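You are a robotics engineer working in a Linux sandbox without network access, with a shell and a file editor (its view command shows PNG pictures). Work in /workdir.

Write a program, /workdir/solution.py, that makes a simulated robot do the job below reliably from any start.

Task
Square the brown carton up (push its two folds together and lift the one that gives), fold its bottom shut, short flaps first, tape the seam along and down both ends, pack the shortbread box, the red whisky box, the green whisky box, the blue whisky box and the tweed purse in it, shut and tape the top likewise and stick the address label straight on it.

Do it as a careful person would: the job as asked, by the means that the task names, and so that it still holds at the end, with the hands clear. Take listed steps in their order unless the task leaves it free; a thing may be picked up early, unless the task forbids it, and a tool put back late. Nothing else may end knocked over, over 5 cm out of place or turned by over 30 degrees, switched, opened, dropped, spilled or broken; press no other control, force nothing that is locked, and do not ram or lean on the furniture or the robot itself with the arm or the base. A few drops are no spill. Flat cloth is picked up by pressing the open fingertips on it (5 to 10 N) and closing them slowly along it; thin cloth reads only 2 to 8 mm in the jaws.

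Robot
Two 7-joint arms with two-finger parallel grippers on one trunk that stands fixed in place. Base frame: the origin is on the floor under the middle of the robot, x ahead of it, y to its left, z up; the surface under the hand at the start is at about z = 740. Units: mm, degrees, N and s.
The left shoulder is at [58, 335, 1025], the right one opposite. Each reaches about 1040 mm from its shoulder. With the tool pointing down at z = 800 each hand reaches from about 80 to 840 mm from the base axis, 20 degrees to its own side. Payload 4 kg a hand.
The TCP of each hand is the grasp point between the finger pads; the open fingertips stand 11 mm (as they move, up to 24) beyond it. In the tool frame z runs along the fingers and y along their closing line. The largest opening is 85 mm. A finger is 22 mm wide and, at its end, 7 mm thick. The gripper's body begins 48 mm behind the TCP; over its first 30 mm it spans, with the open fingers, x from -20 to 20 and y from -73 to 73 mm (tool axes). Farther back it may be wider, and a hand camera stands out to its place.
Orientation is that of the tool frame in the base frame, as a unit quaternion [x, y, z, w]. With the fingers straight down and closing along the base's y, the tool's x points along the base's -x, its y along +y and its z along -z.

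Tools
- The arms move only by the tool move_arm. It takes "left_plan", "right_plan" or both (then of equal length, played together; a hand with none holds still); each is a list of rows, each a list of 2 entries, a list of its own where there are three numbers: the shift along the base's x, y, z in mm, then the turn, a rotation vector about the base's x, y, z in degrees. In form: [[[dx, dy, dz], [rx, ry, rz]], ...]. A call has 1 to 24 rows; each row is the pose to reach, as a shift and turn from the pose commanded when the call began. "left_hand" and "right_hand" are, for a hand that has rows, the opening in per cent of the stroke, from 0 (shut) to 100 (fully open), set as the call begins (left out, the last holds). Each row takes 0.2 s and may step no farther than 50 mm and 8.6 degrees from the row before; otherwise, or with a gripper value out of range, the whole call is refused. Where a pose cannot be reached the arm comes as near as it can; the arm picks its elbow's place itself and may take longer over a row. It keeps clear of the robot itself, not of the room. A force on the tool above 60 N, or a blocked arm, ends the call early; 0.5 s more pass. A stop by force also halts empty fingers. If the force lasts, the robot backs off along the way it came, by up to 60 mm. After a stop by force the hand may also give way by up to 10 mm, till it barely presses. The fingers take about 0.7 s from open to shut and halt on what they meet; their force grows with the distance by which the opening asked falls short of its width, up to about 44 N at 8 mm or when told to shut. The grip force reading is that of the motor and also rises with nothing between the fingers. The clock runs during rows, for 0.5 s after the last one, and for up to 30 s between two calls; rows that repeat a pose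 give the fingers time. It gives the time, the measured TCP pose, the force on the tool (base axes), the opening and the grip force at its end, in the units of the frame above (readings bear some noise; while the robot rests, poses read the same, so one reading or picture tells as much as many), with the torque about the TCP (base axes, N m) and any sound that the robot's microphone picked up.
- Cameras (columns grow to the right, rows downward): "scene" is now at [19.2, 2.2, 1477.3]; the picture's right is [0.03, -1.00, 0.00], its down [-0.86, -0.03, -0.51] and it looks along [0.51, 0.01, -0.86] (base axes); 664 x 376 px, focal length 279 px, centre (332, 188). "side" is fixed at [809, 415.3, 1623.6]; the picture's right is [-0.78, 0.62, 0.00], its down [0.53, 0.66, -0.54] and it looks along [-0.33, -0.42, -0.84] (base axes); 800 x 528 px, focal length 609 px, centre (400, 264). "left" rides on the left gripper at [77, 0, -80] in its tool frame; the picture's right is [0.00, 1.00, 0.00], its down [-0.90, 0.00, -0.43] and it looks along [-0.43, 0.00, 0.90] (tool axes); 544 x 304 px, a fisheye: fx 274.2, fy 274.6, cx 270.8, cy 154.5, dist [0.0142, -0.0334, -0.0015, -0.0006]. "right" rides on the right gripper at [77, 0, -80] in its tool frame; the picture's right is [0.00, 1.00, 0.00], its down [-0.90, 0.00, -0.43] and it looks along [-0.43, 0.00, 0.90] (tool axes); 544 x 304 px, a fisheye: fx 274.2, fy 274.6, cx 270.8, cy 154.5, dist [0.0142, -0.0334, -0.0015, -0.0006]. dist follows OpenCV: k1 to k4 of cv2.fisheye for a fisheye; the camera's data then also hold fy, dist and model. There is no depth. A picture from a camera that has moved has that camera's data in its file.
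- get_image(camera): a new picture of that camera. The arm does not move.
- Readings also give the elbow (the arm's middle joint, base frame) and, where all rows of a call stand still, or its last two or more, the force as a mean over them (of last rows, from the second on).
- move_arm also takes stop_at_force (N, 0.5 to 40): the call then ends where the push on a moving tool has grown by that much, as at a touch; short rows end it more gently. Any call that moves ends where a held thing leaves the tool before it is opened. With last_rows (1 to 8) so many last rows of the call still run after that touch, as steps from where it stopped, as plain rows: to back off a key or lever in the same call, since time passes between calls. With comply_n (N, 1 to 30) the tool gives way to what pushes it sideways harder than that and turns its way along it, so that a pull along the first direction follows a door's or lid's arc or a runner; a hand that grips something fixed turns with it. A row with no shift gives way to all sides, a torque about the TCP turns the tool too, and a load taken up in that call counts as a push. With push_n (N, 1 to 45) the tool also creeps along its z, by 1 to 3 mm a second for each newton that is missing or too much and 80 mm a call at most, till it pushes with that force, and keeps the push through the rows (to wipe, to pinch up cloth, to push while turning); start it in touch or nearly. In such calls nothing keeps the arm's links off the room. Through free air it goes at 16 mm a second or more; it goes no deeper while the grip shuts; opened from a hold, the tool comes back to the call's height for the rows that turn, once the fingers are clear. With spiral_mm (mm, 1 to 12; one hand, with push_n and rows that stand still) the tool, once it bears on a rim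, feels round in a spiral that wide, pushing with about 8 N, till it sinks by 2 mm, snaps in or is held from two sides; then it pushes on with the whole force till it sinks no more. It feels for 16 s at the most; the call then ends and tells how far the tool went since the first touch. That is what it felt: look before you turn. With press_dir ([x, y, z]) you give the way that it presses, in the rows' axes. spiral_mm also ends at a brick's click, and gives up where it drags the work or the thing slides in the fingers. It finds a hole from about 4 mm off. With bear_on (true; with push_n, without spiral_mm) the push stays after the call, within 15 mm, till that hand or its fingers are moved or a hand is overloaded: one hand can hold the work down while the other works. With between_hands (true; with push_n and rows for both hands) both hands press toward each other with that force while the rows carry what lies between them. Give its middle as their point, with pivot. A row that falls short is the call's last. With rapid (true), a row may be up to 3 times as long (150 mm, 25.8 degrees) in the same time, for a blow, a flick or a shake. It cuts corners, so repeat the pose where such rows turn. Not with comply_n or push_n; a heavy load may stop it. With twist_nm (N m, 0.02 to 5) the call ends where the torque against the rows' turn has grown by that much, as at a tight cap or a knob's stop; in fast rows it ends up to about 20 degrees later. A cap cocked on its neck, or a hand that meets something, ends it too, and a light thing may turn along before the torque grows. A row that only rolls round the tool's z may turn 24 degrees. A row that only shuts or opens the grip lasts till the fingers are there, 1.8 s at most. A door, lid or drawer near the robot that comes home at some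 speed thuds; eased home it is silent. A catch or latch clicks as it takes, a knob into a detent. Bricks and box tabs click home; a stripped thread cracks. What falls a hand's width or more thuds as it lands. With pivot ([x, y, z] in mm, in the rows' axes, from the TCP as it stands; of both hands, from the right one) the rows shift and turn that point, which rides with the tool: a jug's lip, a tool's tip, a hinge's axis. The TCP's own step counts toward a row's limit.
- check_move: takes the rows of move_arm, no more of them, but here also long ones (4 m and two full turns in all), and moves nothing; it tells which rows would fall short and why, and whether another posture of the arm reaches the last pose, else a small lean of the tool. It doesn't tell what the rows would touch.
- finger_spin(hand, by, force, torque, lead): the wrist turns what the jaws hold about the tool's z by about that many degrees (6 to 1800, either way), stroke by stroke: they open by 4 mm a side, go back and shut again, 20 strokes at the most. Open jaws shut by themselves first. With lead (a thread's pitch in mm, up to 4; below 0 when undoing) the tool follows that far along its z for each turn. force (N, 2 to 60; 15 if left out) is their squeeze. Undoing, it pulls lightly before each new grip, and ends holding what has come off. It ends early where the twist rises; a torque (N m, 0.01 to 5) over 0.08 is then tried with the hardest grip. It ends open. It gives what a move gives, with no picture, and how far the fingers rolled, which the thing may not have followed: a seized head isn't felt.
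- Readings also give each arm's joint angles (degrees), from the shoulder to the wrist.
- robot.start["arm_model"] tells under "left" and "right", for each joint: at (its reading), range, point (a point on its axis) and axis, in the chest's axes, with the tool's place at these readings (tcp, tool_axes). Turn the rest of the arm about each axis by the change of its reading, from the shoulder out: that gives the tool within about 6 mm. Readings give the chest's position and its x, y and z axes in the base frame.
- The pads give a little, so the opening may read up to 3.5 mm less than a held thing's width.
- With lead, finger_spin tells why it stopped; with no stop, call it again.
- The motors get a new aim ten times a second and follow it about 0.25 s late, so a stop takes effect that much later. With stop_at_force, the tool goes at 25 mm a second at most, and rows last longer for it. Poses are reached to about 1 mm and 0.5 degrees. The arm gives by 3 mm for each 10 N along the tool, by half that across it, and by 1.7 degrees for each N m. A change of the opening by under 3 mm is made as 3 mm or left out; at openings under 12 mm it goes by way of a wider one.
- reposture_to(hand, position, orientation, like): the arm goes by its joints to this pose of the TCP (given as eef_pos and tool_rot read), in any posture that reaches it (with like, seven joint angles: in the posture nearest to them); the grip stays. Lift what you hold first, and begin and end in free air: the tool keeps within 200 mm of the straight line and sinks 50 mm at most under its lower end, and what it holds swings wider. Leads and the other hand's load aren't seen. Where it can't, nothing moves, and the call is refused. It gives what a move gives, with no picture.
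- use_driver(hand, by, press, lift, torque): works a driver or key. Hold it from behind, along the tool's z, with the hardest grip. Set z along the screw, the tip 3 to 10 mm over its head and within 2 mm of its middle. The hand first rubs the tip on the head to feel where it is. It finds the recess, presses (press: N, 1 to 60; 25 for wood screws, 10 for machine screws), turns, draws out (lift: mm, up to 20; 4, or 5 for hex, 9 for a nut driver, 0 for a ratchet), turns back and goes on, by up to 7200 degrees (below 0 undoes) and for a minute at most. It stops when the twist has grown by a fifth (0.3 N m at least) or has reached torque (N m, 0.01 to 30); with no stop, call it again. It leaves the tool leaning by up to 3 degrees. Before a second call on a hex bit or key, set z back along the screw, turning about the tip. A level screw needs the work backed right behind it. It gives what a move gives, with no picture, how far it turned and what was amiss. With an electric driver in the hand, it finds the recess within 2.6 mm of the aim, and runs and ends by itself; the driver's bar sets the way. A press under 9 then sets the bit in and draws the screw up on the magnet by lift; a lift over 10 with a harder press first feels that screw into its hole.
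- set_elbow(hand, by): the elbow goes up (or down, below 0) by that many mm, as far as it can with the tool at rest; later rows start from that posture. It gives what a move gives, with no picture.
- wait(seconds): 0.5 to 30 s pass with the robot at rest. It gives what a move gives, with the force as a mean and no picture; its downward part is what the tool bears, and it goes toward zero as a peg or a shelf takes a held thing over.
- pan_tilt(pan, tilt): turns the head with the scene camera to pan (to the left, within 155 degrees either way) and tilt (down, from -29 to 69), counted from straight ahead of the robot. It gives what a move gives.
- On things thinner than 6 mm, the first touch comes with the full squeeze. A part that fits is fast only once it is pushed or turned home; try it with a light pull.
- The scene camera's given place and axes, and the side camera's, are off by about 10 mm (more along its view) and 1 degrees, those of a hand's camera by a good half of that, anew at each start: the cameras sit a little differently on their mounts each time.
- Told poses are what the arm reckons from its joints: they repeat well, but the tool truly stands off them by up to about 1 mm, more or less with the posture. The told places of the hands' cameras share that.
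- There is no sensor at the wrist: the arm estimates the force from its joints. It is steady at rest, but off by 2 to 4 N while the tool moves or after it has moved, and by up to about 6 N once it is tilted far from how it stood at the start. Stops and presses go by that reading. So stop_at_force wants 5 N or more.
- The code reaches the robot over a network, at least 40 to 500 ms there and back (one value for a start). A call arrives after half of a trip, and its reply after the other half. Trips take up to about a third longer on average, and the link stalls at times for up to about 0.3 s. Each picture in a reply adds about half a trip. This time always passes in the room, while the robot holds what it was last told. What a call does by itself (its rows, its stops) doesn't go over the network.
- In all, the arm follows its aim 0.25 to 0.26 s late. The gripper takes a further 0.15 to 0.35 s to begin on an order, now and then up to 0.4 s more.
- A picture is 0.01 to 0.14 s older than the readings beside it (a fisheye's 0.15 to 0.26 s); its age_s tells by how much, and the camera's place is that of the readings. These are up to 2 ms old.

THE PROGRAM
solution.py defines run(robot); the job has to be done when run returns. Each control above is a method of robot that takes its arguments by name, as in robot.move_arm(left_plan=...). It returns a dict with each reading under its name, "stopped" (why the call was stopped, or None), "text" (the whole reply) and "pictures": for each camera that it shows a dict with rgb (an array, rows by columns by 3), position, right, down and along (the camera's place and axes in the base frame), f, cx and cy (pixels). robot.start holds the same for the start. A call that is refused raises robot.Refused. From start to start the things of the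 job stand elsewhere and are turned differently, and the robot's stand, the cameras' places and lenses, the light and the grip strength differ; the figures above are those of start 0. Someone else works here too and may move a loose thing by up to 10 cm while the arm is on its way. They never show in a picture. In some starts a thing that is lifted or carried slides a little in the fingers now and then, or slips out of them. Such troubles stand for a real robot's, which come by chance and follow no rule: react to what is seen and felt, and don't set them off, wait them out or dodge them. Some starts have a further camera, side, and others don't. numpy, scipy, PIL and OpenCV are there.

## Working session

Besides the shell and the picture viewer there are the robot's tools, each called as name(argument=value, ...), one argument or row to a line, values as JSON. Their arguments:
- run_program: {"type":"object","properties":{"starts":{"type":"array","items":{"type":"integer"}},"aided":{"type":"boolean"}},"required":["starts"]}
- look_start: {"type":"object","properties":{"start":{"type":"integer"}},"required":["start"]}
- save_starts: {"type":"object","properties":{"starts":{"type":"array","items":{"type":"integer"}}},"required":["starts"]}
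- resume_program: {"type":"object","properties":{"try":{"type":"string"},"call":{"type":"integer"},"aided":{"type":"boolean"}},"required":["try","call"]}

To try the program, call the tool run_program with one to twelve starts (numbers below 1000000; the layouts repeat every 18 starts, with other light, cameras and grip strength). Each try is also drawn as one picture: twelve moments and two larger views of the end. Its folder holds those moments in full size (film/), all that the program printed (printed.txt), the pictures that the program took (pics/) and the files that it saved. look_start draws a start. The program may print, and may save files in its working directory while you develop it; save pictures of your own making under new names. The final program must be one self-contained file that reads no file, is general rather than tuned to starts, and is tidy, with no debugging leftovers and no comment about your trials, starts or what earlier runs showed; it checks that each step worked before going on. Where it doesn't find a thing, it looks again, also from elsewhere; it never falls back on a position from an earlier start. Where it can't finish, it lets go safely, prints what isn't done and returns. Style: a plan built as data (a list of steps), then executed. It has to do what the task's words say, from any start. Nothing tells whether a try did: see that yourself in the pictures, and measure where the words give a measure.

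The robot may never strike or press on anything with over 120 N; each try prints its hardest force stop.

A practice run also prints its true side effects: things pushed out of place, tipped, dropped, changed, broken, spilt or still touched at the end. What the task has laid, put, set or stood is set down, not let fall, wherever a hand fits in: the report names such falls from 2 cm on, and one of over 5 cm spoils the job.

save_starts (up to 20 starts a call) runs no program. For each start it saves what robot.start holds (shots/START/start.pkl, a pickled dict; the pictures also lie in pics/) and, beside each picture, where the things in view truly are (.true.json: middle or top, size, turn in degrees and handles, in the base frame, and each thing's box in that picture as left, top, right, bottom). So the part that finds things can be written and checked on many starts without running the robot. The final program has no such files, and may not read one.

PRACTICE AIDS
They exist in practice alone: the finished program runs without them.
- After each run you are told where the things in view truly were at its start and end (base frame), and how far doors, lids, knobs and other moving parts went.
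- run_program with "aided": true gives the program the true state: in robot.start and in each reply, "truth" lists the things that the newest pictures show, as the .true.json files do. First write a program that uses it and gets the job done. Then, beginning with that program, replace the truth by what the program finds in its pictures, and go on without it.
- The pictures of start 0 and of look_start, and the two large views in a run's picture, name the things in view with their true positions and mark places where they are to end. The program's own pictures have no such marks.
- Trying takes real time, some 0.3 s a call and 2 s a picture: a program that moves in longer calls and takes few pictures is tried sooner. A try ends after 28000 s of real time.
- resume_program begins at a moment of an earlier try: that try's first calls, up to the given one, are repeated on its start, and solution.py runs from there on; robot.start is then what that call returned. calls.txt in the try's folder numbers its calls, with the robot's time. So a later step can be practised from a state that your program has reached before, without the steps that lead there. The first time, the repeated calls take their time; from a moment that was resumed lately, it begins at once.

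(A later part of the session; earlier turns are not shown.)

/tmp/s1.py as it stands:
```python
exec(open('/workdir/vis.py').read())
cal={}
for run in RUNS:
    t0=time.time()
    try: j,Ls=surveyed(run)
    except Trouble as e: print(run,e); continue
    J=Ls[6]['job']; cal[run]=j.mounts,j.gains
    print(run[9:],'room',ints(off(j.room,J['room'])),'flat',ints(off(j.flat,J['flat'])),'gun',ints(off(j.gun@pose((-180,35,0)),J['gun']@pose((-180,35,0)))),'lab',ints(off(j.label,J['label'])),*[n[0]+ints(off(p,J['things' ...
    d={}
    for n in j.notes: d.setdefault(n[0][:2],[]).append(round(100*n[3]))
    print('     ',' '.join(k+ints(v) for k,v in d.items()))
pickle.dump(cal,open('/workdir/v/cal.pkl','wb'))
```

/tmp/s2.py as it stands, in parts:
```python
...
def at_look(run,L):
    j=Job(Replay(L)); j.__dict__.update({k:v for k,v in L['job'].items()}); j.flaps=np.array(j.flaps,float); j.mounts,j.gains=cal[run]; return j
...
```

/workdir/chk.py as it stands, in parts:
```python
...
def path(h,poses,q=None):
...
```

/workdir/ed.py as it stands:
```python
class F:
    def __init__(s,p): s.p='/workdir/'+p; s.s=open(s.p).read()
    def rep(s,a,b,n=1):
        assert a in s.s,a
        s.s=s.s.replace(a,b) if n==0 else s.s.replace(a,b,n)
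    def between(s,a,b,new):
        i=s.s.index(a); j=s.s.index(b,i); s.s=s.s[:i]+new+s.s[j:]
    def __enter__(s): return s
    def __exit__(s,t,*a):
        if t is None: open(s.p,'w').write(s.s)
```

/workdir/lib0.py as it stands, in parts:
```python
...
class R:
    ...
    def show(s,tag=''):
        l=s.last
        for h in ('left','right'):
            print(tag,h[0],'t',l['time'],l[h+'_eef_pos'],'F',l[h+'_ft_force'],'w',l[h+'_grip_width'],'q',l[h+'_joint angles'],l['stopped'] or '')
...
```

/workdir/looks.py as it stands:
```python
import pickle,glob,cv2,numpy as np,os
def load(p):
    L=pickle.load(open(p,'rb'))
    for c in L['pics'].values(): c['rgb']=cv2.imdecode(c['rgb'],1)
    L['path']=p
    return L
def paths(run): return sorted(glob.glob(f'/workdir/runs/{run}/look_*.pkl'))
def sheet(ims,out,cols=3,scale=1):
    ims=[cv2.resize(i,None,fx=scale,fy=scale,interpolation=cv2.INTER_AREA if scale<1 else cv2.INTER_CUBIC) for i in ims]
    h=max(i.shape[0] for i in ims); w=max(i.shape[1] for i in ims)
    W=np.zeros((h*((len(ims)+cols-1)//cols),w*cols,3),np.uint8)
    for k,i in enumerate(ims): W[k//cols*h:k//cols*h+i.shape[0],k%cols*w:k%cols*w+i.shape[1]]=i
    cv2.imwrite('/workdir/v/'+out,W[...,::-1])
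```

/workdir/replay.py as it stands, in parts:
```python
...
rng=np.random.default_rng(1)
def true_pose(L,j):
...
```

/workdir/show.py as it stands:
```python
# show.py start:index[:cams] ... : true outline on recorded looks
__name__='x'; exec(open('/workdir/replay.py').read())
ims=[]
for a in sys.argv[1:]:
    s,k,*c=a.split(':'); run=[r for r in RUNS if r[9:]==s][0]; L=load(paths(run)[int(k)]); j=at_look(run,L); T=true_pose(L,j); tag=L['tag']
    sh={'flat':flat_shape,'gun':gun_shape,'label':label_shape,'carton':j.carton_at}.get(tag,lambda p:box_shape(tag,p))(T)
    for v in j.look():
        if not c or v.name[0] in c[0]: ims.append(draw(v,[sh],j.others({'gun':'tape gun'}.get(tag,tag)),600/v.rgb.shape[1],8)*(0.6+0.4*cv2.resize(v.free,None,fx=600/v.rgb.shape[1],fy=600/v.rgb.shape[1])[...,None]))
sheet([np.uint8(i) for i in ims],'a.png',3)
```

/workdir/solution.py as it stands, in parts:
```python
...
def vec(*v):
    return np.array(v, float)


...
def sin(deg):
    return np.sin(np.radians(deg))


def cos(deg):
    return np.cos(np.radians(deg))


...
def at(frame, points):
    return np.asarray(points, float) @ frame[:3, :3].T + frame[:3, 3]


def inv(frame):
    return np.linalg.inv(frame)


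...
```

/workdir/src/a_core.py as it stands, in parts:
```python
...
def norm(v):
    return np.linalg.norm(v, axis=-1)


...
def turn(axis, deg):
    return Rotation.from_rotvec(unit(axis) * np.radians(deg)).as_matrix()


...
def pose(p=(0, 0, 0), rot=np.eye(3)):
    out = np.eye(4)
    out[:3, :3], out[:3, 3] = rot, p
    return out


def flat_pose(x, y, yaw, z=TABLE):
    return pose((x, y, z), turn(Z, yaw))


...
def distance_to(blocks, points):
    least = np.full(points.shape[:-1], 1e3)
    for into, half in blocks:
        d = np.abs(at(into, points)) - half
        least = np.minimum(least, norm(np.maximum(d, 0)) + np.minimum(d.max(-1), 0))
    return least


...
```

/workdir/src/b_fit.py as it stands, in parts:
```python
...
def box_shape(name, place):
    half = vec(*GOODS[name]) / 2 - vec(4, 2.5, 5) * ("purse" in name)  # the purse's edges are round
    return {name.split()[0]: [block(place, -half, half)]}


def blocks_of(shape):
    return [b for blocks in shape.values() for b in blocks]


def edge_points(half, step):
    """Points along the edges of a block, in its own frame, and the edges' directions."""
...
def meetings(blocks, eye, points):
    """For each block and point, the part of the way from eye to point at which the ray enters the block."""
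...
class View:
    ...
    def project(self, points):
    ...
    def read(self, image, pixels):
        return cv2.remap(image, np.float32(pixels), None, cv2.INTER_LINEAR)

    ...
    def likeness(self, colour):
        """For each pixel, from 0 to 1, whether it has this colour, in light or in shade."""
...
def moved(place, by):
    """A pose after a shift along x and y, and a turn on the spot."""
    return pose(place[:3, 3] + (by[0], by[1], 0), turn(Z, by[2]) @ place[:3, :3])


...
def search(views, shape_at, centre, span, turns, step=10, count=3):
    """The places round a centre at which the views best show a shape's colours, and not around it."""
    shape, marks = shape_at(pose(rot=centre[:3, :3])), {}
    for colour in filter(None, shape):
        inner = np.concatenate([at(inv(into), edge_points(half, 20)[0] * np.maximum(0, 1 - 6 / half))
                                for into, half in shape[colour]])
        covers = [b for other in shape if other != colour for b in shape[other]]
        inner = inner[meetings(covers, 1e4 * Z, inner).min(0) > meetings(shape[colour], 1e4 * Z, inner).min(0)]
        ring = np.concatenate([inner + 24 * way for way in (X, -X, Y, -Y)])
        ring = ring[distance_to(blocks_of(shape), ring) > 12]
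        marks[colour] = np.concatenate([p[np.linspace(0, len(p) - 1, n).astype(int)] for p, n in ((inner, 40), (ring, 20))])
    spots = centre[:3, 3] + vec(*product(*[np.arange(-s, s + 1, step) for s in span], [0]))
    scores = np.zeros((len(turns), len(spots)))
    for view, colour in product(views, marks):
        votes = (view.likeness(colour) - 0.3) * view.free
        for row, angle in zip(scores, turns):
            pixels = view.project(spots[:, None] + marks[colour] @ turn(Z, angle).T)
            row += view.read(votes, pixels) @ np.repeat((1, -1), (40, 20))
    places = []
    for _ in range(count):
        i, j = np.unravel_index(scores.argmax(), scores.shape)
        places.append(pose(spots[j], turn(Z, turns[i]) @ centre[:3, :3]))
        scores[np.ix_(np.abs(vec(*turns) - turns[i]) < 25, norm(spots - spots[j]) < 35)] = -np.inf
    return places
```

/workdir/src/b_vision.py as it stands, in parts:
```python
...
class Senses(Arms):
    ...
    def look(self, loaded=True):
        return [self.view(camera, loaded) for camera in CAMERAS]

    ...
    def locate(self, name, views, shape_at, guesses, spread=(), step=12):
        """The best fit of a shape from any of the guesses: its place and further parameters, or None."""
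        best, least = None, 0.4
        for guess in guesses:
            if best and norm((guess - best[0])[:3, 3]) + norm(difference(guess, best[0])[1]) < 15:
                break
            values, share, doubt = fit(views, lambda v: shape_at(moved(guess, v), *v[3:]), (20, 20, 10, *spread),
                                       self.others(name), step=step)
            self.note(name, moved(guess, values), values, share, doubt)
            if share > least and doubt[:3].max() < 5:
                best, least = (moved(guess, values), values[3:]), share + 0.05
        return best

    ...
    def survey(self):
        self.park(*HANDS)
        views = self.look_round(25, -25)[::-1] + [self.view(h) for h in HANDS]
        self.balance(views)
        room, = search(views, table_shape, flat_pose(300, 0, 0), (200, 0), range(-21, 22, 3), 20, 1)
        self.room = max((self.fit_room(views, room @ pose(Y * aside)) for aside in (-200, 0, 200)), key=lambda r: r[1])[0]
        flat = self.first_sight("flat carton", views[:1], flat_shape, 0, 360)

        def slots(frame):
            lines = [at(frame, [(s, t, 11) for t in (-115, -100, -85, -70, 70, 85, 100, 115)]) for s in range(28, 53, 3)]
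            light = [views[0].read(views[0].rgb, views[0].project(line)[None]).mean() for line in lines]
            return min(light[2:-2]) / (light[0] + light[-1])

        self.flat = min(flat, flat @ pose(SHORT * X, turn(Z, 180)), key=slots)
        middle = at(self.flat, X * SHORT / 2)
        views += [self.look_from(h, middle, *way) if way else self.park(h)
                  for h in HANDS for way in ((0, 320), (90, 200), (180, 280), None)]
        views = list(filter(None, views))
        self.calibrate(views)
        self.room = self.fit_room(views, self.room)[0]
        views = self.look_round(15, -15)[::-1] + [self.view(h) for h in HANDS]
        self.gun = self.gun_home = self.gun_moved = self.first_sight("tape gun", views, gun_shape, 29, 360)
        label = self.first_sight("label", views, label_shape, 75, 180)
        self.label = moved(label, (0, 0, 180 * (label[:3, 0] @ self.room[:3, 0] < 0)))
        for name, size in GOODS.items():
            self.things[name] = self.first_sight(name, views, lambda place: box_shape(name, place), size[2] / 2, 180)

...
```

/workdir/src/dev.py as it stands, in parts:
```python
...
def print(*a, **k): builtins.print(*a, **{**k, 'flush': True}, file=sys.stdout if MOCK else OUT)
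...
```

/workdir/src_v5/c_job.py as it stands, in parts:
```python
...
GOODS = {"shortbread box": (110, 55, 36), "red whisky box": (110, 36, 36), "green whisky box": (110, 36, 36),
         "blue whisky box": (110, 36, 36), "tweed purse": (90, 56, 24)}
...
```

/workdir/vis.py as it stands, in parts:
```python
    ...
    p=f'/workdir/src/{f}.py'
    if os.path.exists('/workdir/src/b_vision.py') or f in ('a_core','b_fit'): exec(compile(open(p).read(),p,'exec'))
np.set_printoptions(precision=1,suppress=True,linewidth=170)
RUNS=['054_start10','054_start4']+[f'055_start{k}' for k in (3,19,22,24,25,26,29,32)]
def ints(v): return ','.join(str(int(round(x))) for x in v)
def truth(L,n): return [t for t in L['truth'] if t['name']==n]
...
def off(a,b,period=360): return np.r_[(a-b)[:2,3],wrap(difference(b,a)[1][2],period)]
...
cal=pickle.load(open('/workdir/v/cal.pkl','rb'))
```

View /workdir/v/a.png

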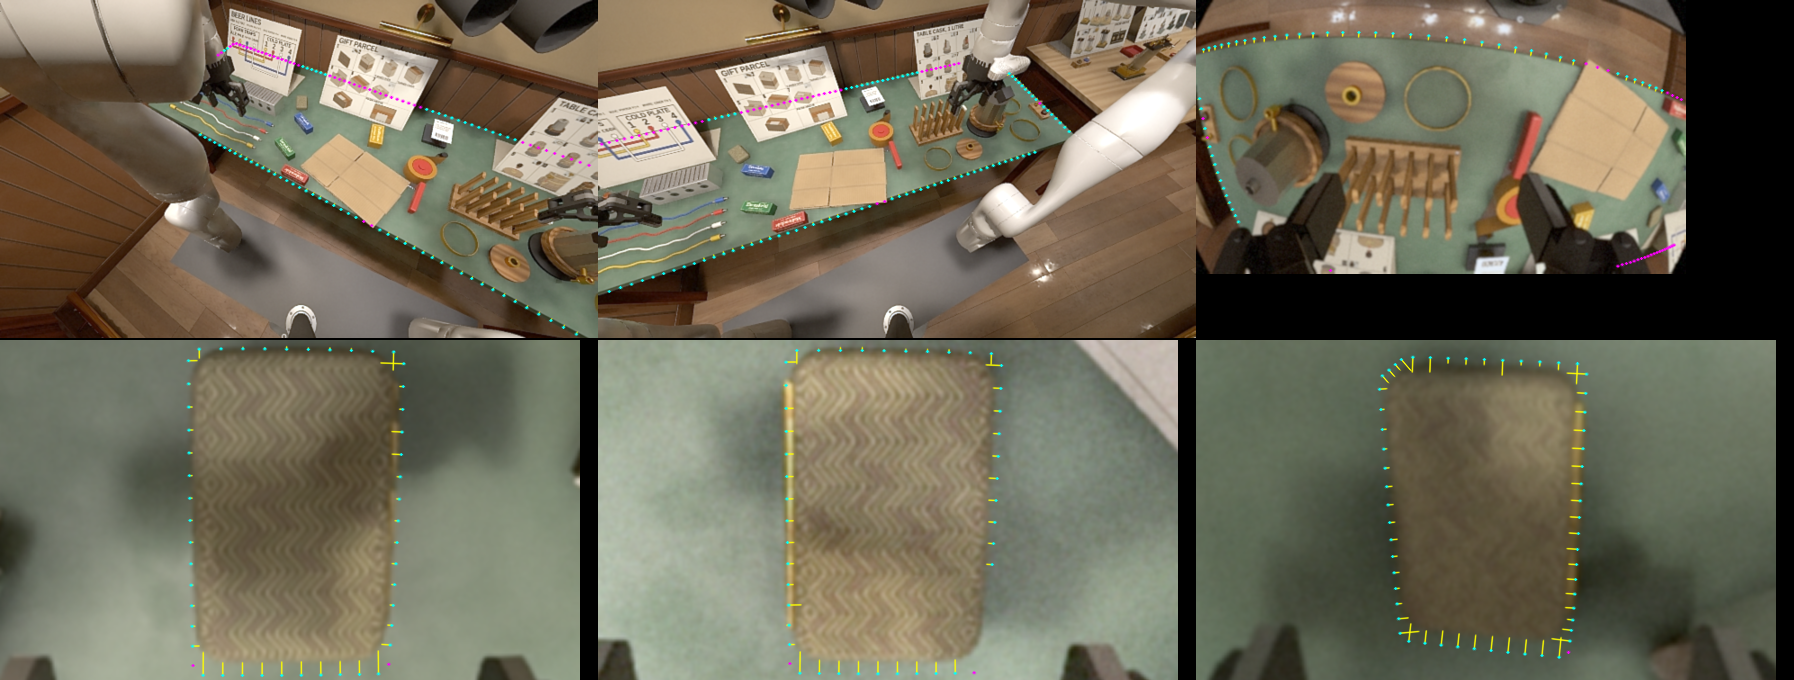

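```bash
cd /workdir && echo "os.system('rm -f /workdir/v/a.png')" >> vis.py && sed -i "s/tag=L\['tag'\]$/tag=L['tag']; T=getattr(j,tag) if T is None else T/" show.py && python show.py 19:27:sr 25:68:r 10:74:sr 25:77:r 24:4
```

```text
(no output)
```

View /workdir/v/a.png

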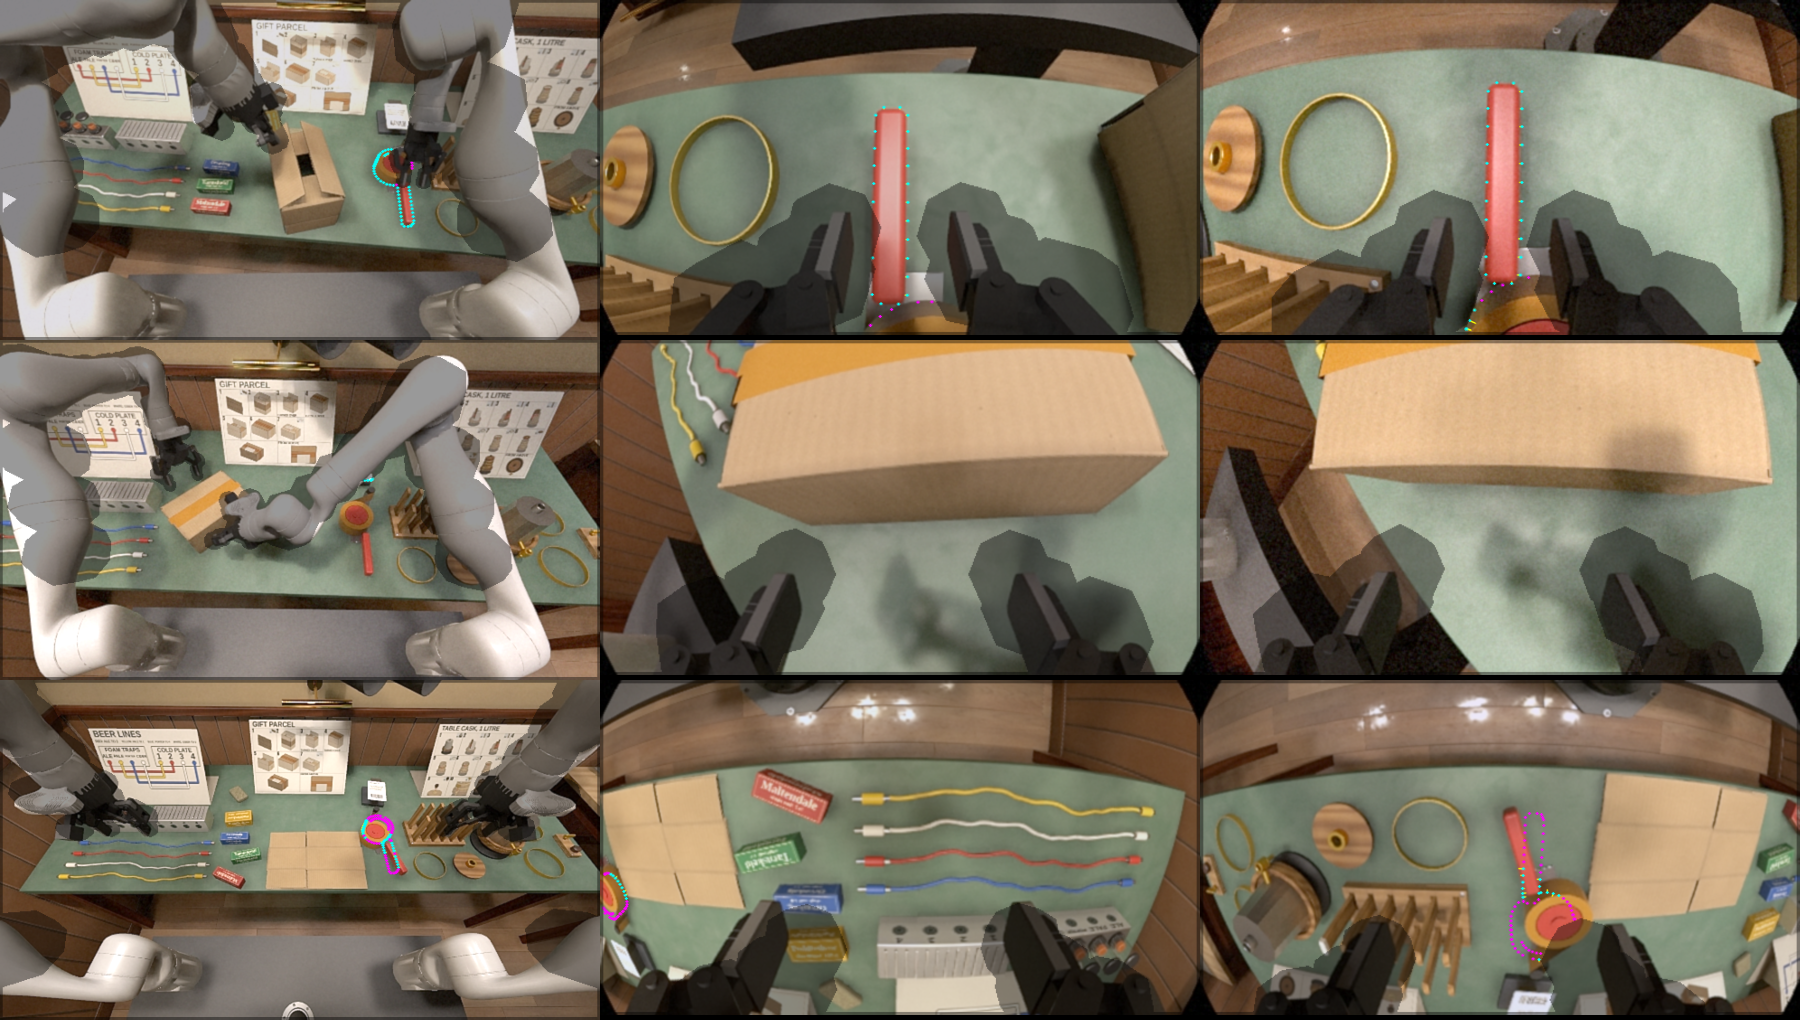

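```bash
cd /workdir
cat > /tmp/e.py <<'EOF'
import sys; sys.path.insert(0,'/workdir')
from ed import F
with F('src/b_fit.py') as f:
    f.rep('''        covers = [b for''','''        inner = inner[np.unique(inner // 16, axis=0, return_index=True)[1]]
        covers = [b for''')
with F('src/b_vision.py') as f:
    f.rep("best, least = None, 0.4","best, least = None, 0.55")
    f.rep("if best and norm(","if least > 0.8 and norm(")
    f.rep("for aside in (-200, 0, 200))","for aside in range(-240, 241, 80))")
EOF
python /tmp/e.py; sed -i "s/J=Ls\[6\]\['job'\]/J=Ls[6]['job']; J['gun']=([l for l in map(load,paths(run)[24:34]) if l['tag']=='gun'] or [Ls[6]]*2)[1]; g=truth(J['gun'],'red tape gun')[0]; J['gun']=flat_pose(*g['centre'][:2],g['yaw'])@pose((142,-51,29))/" /tmp/s1.py; cp /tmp/s1.py survey_test.py; python survey_test.py | cut -c1-120; (python replay.py 10,4,3,19,22 70 > /tmp/r1.txt 2>&1 & python replay.py 24,25,26,29,32 70 > /tmp/r2.txt 2>&1; wait); cat /tmp/r1.txt /tmp/r2.txt
```

```text
10 room 0,-7,0 flat -1,1,0 gun -1,7,1 lab -1,0,0 s0,0,0 r0,1,-1 g0,0,0 b0,1,0 t1,1,-1 6
      fl95,96,73,54,97 ta86,64,61,59 la93,93,51,45 sh96,55,37,55 re92,16,57,47 gr92,34,49,92 bl95,49,58,47 tw86,52,55,42
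10 0.4s ca[0.8 1.  0.3 0.9] go[0.6 0.7 0.3 0.8] 15ca:-67,-21,-22/23 21ca:0,-70,-10/51 35ca:-1,5,-1/75 36ca:-4,-3,-2/64 42ca:25,65,-20/24 43ca:43,-55,17/27 46ca:-43,-56,10/25 48gr:15,68,7/40 51ca:55,-43,-4/55 54ca:32,-62,18/23 55ca:-37,-59,-12/21 56tw:1,1,2/79 57tw:-2,-1,2/74 68ca:-1,2,2/65 74la:-3,70,-20/28
Traceback (most recent call last):
  File "/workdir/replay.py", line 32, in <module>
    L=load(p); r=one(run,L,float(sys.argv[2])) if k>3 else None
                 ~~~^^^^^^^^^^^^^^^^^^^^^^^^^^
  File "/workdir/replay.py", line 26, in one
    else: setattr(j,tag,prior); getattr(j,'find_'+tag)(1e9); got=getattr(j,tag)
                                ~~~~~~~~~~~~~~~~~~~~~~^^^^^
  File "/workdir/src/b_vision.py", line 103, in find_flat
    self.flat = self.find("flat carton", flat_shape, self.flat, within)[0]
                ~~~~~~~~~^^^^^^^^^^^^^^^^^^^^^^^^^^^^^^^^^^^^^^^^^^^^^^
  File "/workdir/src/b_vision.py", line 85, in find
    guesses = [old] + search(views, shape_at, old, (120, 120), range(-48, 49, 12), count=2)
                      ~~~~~~^^^^^^^^^^^^^^^^^^^^^^^^^^^^^^^^^^^^^^^^^^^^^^^^^^^^^^^^^^^^^^^
  File "/workdir/src/b_fit.py", line 232, in search
    marks[colour] = np.concatenate([p[np.linspace(0, len(p) - 1, n).astype(int)] for p, n in ((inner, 40), (ring, 20))])
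                                    ~^^^^^^^^^^^^^^^^^^^^^^^^^^^^^^^^^^^^^^^^^^^
IndexError: index 0 is out of bounds for axis 0 with size 0
24 0.4s ca[1.3 0.9 0.3 0.9] 21ca:20,67,-11/36
25 0.4s ca[0.8 0.5 0.4 0.9] go[0.7 0.8 0.5 0.9] 21ca:0,0,4/69 24ca:36,-60,-10/20 25ca:1,-4,-2/68 38ca:34,-61,-20/34 55bl:1,0,-2/88 57ca:-10,-69,-6/28 58ca:-66,22,-6/24 59tw:5,1,1/81 61ca:-27,65,4/26 62ca:69,-12,13/27 63ca:18,-68,12/29 77la:50,49,11/22
26 0.4s ca[0.7 0.8 0.6 0.9] go[0.9 0.4 0.7 0.9] 21ca:1,-2,-2/58 26ca:18,68,19/53 29ca:41,-57,5/22 43ca:14,-69,-12/21 48sh:-1,1,-3/86 50ca:40,58,0/29 55ca:-67,21,21/44 62ca:58,39,5/21 63ca:-5,70,-11/54 64bl:1,0,-2/90 69tw:4,3,1/81
29 0.4s ca[1.1 0.5 0.3 0.9] 24ca:-34,-61,9/52 34ca:-62,32,4/23
Traceback (most recent call last):
  File "/workdir/replay.py", line 32, in <module>
    L=load(p); r=one(run,L,float(sys.argv[2])) if k>3 else None
                 ~~~^^^^^^^^^^^^^^^^^^^^^^^^^^
  File "/workdir/replay.py", line 26, in one
    else: setattr(j,tag,prior); getattr(j,'find_'+tag)(1e9); got=getattr(j,tag)
                                ~~~~~~~~~~~~~~~~~~~~~~^^^^^
  File "/workdir/src/b_vision.py", line 103, in find_flat
    self.flat = self.find("flat carton", flat_shape, self.flat, within)[0]
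                ~~~~~~~~~^^^^^^^^^^^^^^^^^^^^^^^^^^^^^^^^^^^^^^^^^^^^^^
  File "/workdir/src/b_vision.py", line 85, in find
    guesses = [old] + search(views, shape_at, old, (120, 120), range(-48, 49, 12), count=2)
                      ~~~~~~^^^^^^^^^^^^^^^^^^^^^^^^^^^^^^^^^^^^^^^^^^^^^^^^^^^^^^^^^^^^^^^
  File "/workdir/src/b_fit.py", line 232, in search
    marks[colour] = np.concatenate([p[np.linspace(0, len(p) - 1, n).astype(int)] for p, n in ((inner, 40), (ring, 20))])
                                    ~^^^^^^^^^^^^^^^^^^^^^^^^^^^^^^^^^^^^^^^^^^^
IndexError: index 0 is out of bounds for axis 0 with size 0Traceback (most recent call last):
  File "/workdir/survey_test.py", line 7, in <module>
    J=Ls[6]['job']; J['gun']=([l for l in map(load,paths(run)[24:34]) if l['tag']=='gun'] or [Ls[6]]*2)[1]; g=truth(J['gun'],'red tape gun')[0]; J['gun']=flat_pose(*g['centre'][:2],g['yaw'])@pose((142,-51,29)); cal[run]=j.mounts,j.gains
                                                                                                              ~~~~~~~~~~~~~~~~~~~~~~~~~~~~~~^^^
IndexError: list index out of range
```

```bash
cd /workdir && cat > /tmp/s3.py <<'EOF'
__name__='x'; exec(open('/workdir/replay.py').read())
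def search2(views, shape_at, centre, span, turns, step=10):
    shape, marks = shape_at(pose(rot=centre[:3, :3])), {}
    for colour in filter(None, shape):
        inner = np.concatenate([at(inv(into), edge_points(half, 20)[0] * np.maximum(0, 1 - 6 / half)) for into, half in shape[colour]])
        inner = inner[np.unique(inner // 16, axis=0, return_index=True)[1]]
        ring = np.concatenate([inner + 30 * way for way in (X, -X, Y, -Y)])
        ring = ring[distance_to(blocks_of(shape), ring) > 12]
        marks[colour] = np.concatenate([np.random.default_rng(0).permutation(np.tile(p,(1+n//len(p),1)))[:n] for p, n in ((inner, 80), (ring, 40))])
    spots = centre[:3, 3] + vec(*product(*[np.arange(-s, s + 1, step) for s in span], [0]))
    S = np.zeros((3,4,len(turns), len(spots)))
    for (k,view), colour in product(enumerate(views), marks):
        im=np.dstack([view.likeness(colour)*view.free,view.free])
        for i, angle in enumerate(turns):
            r=view.read(im,view.project(spots[:, None] + marks[colour] @ turn(Z, angle).T))
            S[k,:2,i]+=r[:,:80].mean(1).T; S[k,2:,i]+=r[:,80:].mean(1).T
    return S,spots
R={}; turns=np.arange(-48,49,12)
for run in ('054_start10','055_start25','055_start26','055_start3'):
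    for p in paths(run)[14:]:
        L=load(p); tag=L['tag']
        if tag!='carton' and tag not in GOODS: continue
        j=at_look(run,L); T=true_pose(L,j)
        if T is None: continue
        a=rng.uniform(0,360); prior=moved(T,(70*cos(a),70*sin(a),rng.uniform(-25,25)))
        S,spots=search2(j.look(),j.carton_at if tag=='carton' else lambda p:box_shape(tag,p),prior,(120,120),turns)
        for b,w,hw in product((.3,.5,.7,.85),(0,.2,.5),(0,.4,1)):
            sc=np.tensordot((1,hw,hw),S[:,0]-b*S[:,1]-w*(S[:,2]-.5*S[:,3]),1); ok=[]
            for _ in range(2):
                i,k=np.unravel_index(sc.argmax(),sc.shape); e=off(pose(spots[k],turn(Z,turns[i])@prior[:3,:3]),T); ok.append(norm(e[:2])<20 and abs(e[2])<13)
                sc[np.ix_(abs(turns-turns[i])<25,norm(spots-spots[k])<35)]=-1e9
            R.setdefault((b,w,hw),{}).setdefault(tag=='carton',[]).append((ok[0],any(ok)))
for k,v in sorted(R.items(),key=lambda kv:-np.mean(kv[1][True])-np.mean(kv[1][False]))[:10]: print(k,ints(100*np.mean(v[True],0)),ints(100*np.mean(v[False],0)))
EOF
python /tmp/s3.py
```

```text
(0.5, 0.2, 1) 85,92 92,92
(0.5, 0.5, 1) 84,87 95,95
(0.5, 0.2, 0.4) 81,87 95,95
(0.3, 0.2, 0.4) 81,87 95,95
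(0.7, 0.5, 1) 81,86 95,95
(0.3, 0.5, 1) 79,86 95,98
(0.3, 0.2, 1) 84,88 92,92
(0.3, 0, 1) 81,86 92,92
(0.3, 0, 0.4) 75,86 95,95
(0.5, 0, 0.4) 75,87 95,95
```

```bash
cd /workdir && cat > /tmp/e.py <<'EOF'
import sys; sys.path.insert(0,'/workdir')
from ed import F
with F('src/b_fit.py') as f:
    f.between('''        inner = inner[meetings(covers''','''    spots = centre''','''        inner = inner[meetings(covers, 1e4 * Z, inner).min(0) >= meetings(shape[colour], 1e4 * Z, inner).min(0)]
        ring = np.concatenate([inner + 30 * way for way in (X, -X, Y, -Y)])
        ring = ring[distance_to(blocks_of(shape), ring) > 12]
        mix = np.random.default_rng(0).permutation
        marks[colour] = np.r_[np.resize(mix(inner), (80, 3)), np.resize(mix(ring), (40, 3))]
''')
    f.rep("(view.likeness(colour) - 0.3)","(view.likeness(colour) - 0.5)")
    f.rep("np.repeat((1, -1), (40, 20))","np.repeat((1, -0.7), (80, 40))")
EOF
python /tmp/e.py; python - <<'EOF'
s=open('/workdir/survey_test.py').read()
a=s.index("J['gun']=([l"); b=s.index("; cal[run]")
s=s[:a]+"g=[t for l in Ls for t in truth(l,'red tape gun')][0]; J['gun']=flat_pose(*g['centre'][:2],g['yaw'])@pose((142,-51,29))"+s[b:]
open('/workdir/survey_test.py','w').write(s)
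EOF
python survey_test.py | cut -c1-120; (python replay.py 10,4,3,19,22 70 > /tmp/r1.txt 2>&1 & python replay.py 24,25,26,29,32 70 > /tmp/r2.txt 2>&1; wait); cat /tmp/r1.txt /tmp/r2.txt | grep -v "^ " | cut -d' ' -f1,11-
```

```text
10 room 0,-7,0 flat -1,1,0 gun -1,1,0 lab -1,0,0 s0,0,0 r0,1,-1 g0,0,0 b0,1,0 t1,1,-1 9
      fl95,96,96,51,97 ta86,63,85,60 la93,93,51,30 sh96,71,55,36 re92,6,50,8 gr92,47,37,39 bl95,58,49,51 tw86,52,48,36
10 35ca:-1,5,-1/74 36ca:-4,-3,-2/64 42ca:25,65,-20/29 48gr:15,68,7/37 56tw:1,1,2/79 57tw:-2,-1,2/74 74la:-3,70,-20/26
4
3 0.9] 15ca:16,-1,1/78 17ca:-49,-50,9/32 19ca:-55,43,21/31 45ca:62,32,22/29 47re:2,1,3/86 53ca:-12,69,-17/27 59tw:2,5,-4/82 60tw:2,1,3/85 62ca:-1,-1,0/58
19 0.9] 34ca:3,-2,-1/91 43ca:-42,-56,4/36 47ca:-47,52,-21/35 49gr:64,29,-20/23 57tw:2,10,0/81 58tw:2,3,0/69
22 14fl:43,-25,0/79 25ca:-58,39,-9/31 29ca:3,-5,-2/69 46ca:-68,-15,-16/41 47sh:-11,69,-4/43 55gr:0,-1,2/70 57ca:35,61,19/29 63tw:1,5,-1/78 64tw:1,4,5/70
24
25 42ca:-56,42,-23/30 55bl:1,0,-2/88 59tw:5,1,1/81 77la:50,49,11/15
26 0.9] 19ca:9,-2,1/79 23ca:70,7,0/21 44ca:-2,-1,-2/92 47ca:68,15,-15/32 50ca:40,58,0/38 51ca:43,55,10/29 55ca:-67,21,21/30 64bl:1,0,-2/90 67ca:-63,30,9/29 69tw:4,3,1/81 72ca:-28,64,-22/43
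29
32Traceback (most recent call last):
  File "/workdir/survey_test.py", line 7, in <module>
    J=Ls[6]['job']; g=[t for l in Ls for t in truth(l,'red tape gun')][0]; J['gun']=flat_pose(*g['centre'][:2],g['yaw'])@pose((142,-51,29)); cal[run]=j.mounts,j.gains
                      ~~~~~~~~~~~~~~~~~~~~~~~~~~~~~~~~~~~~~~~~~~~~~~~~^^^
IndexError: list index out of range
```

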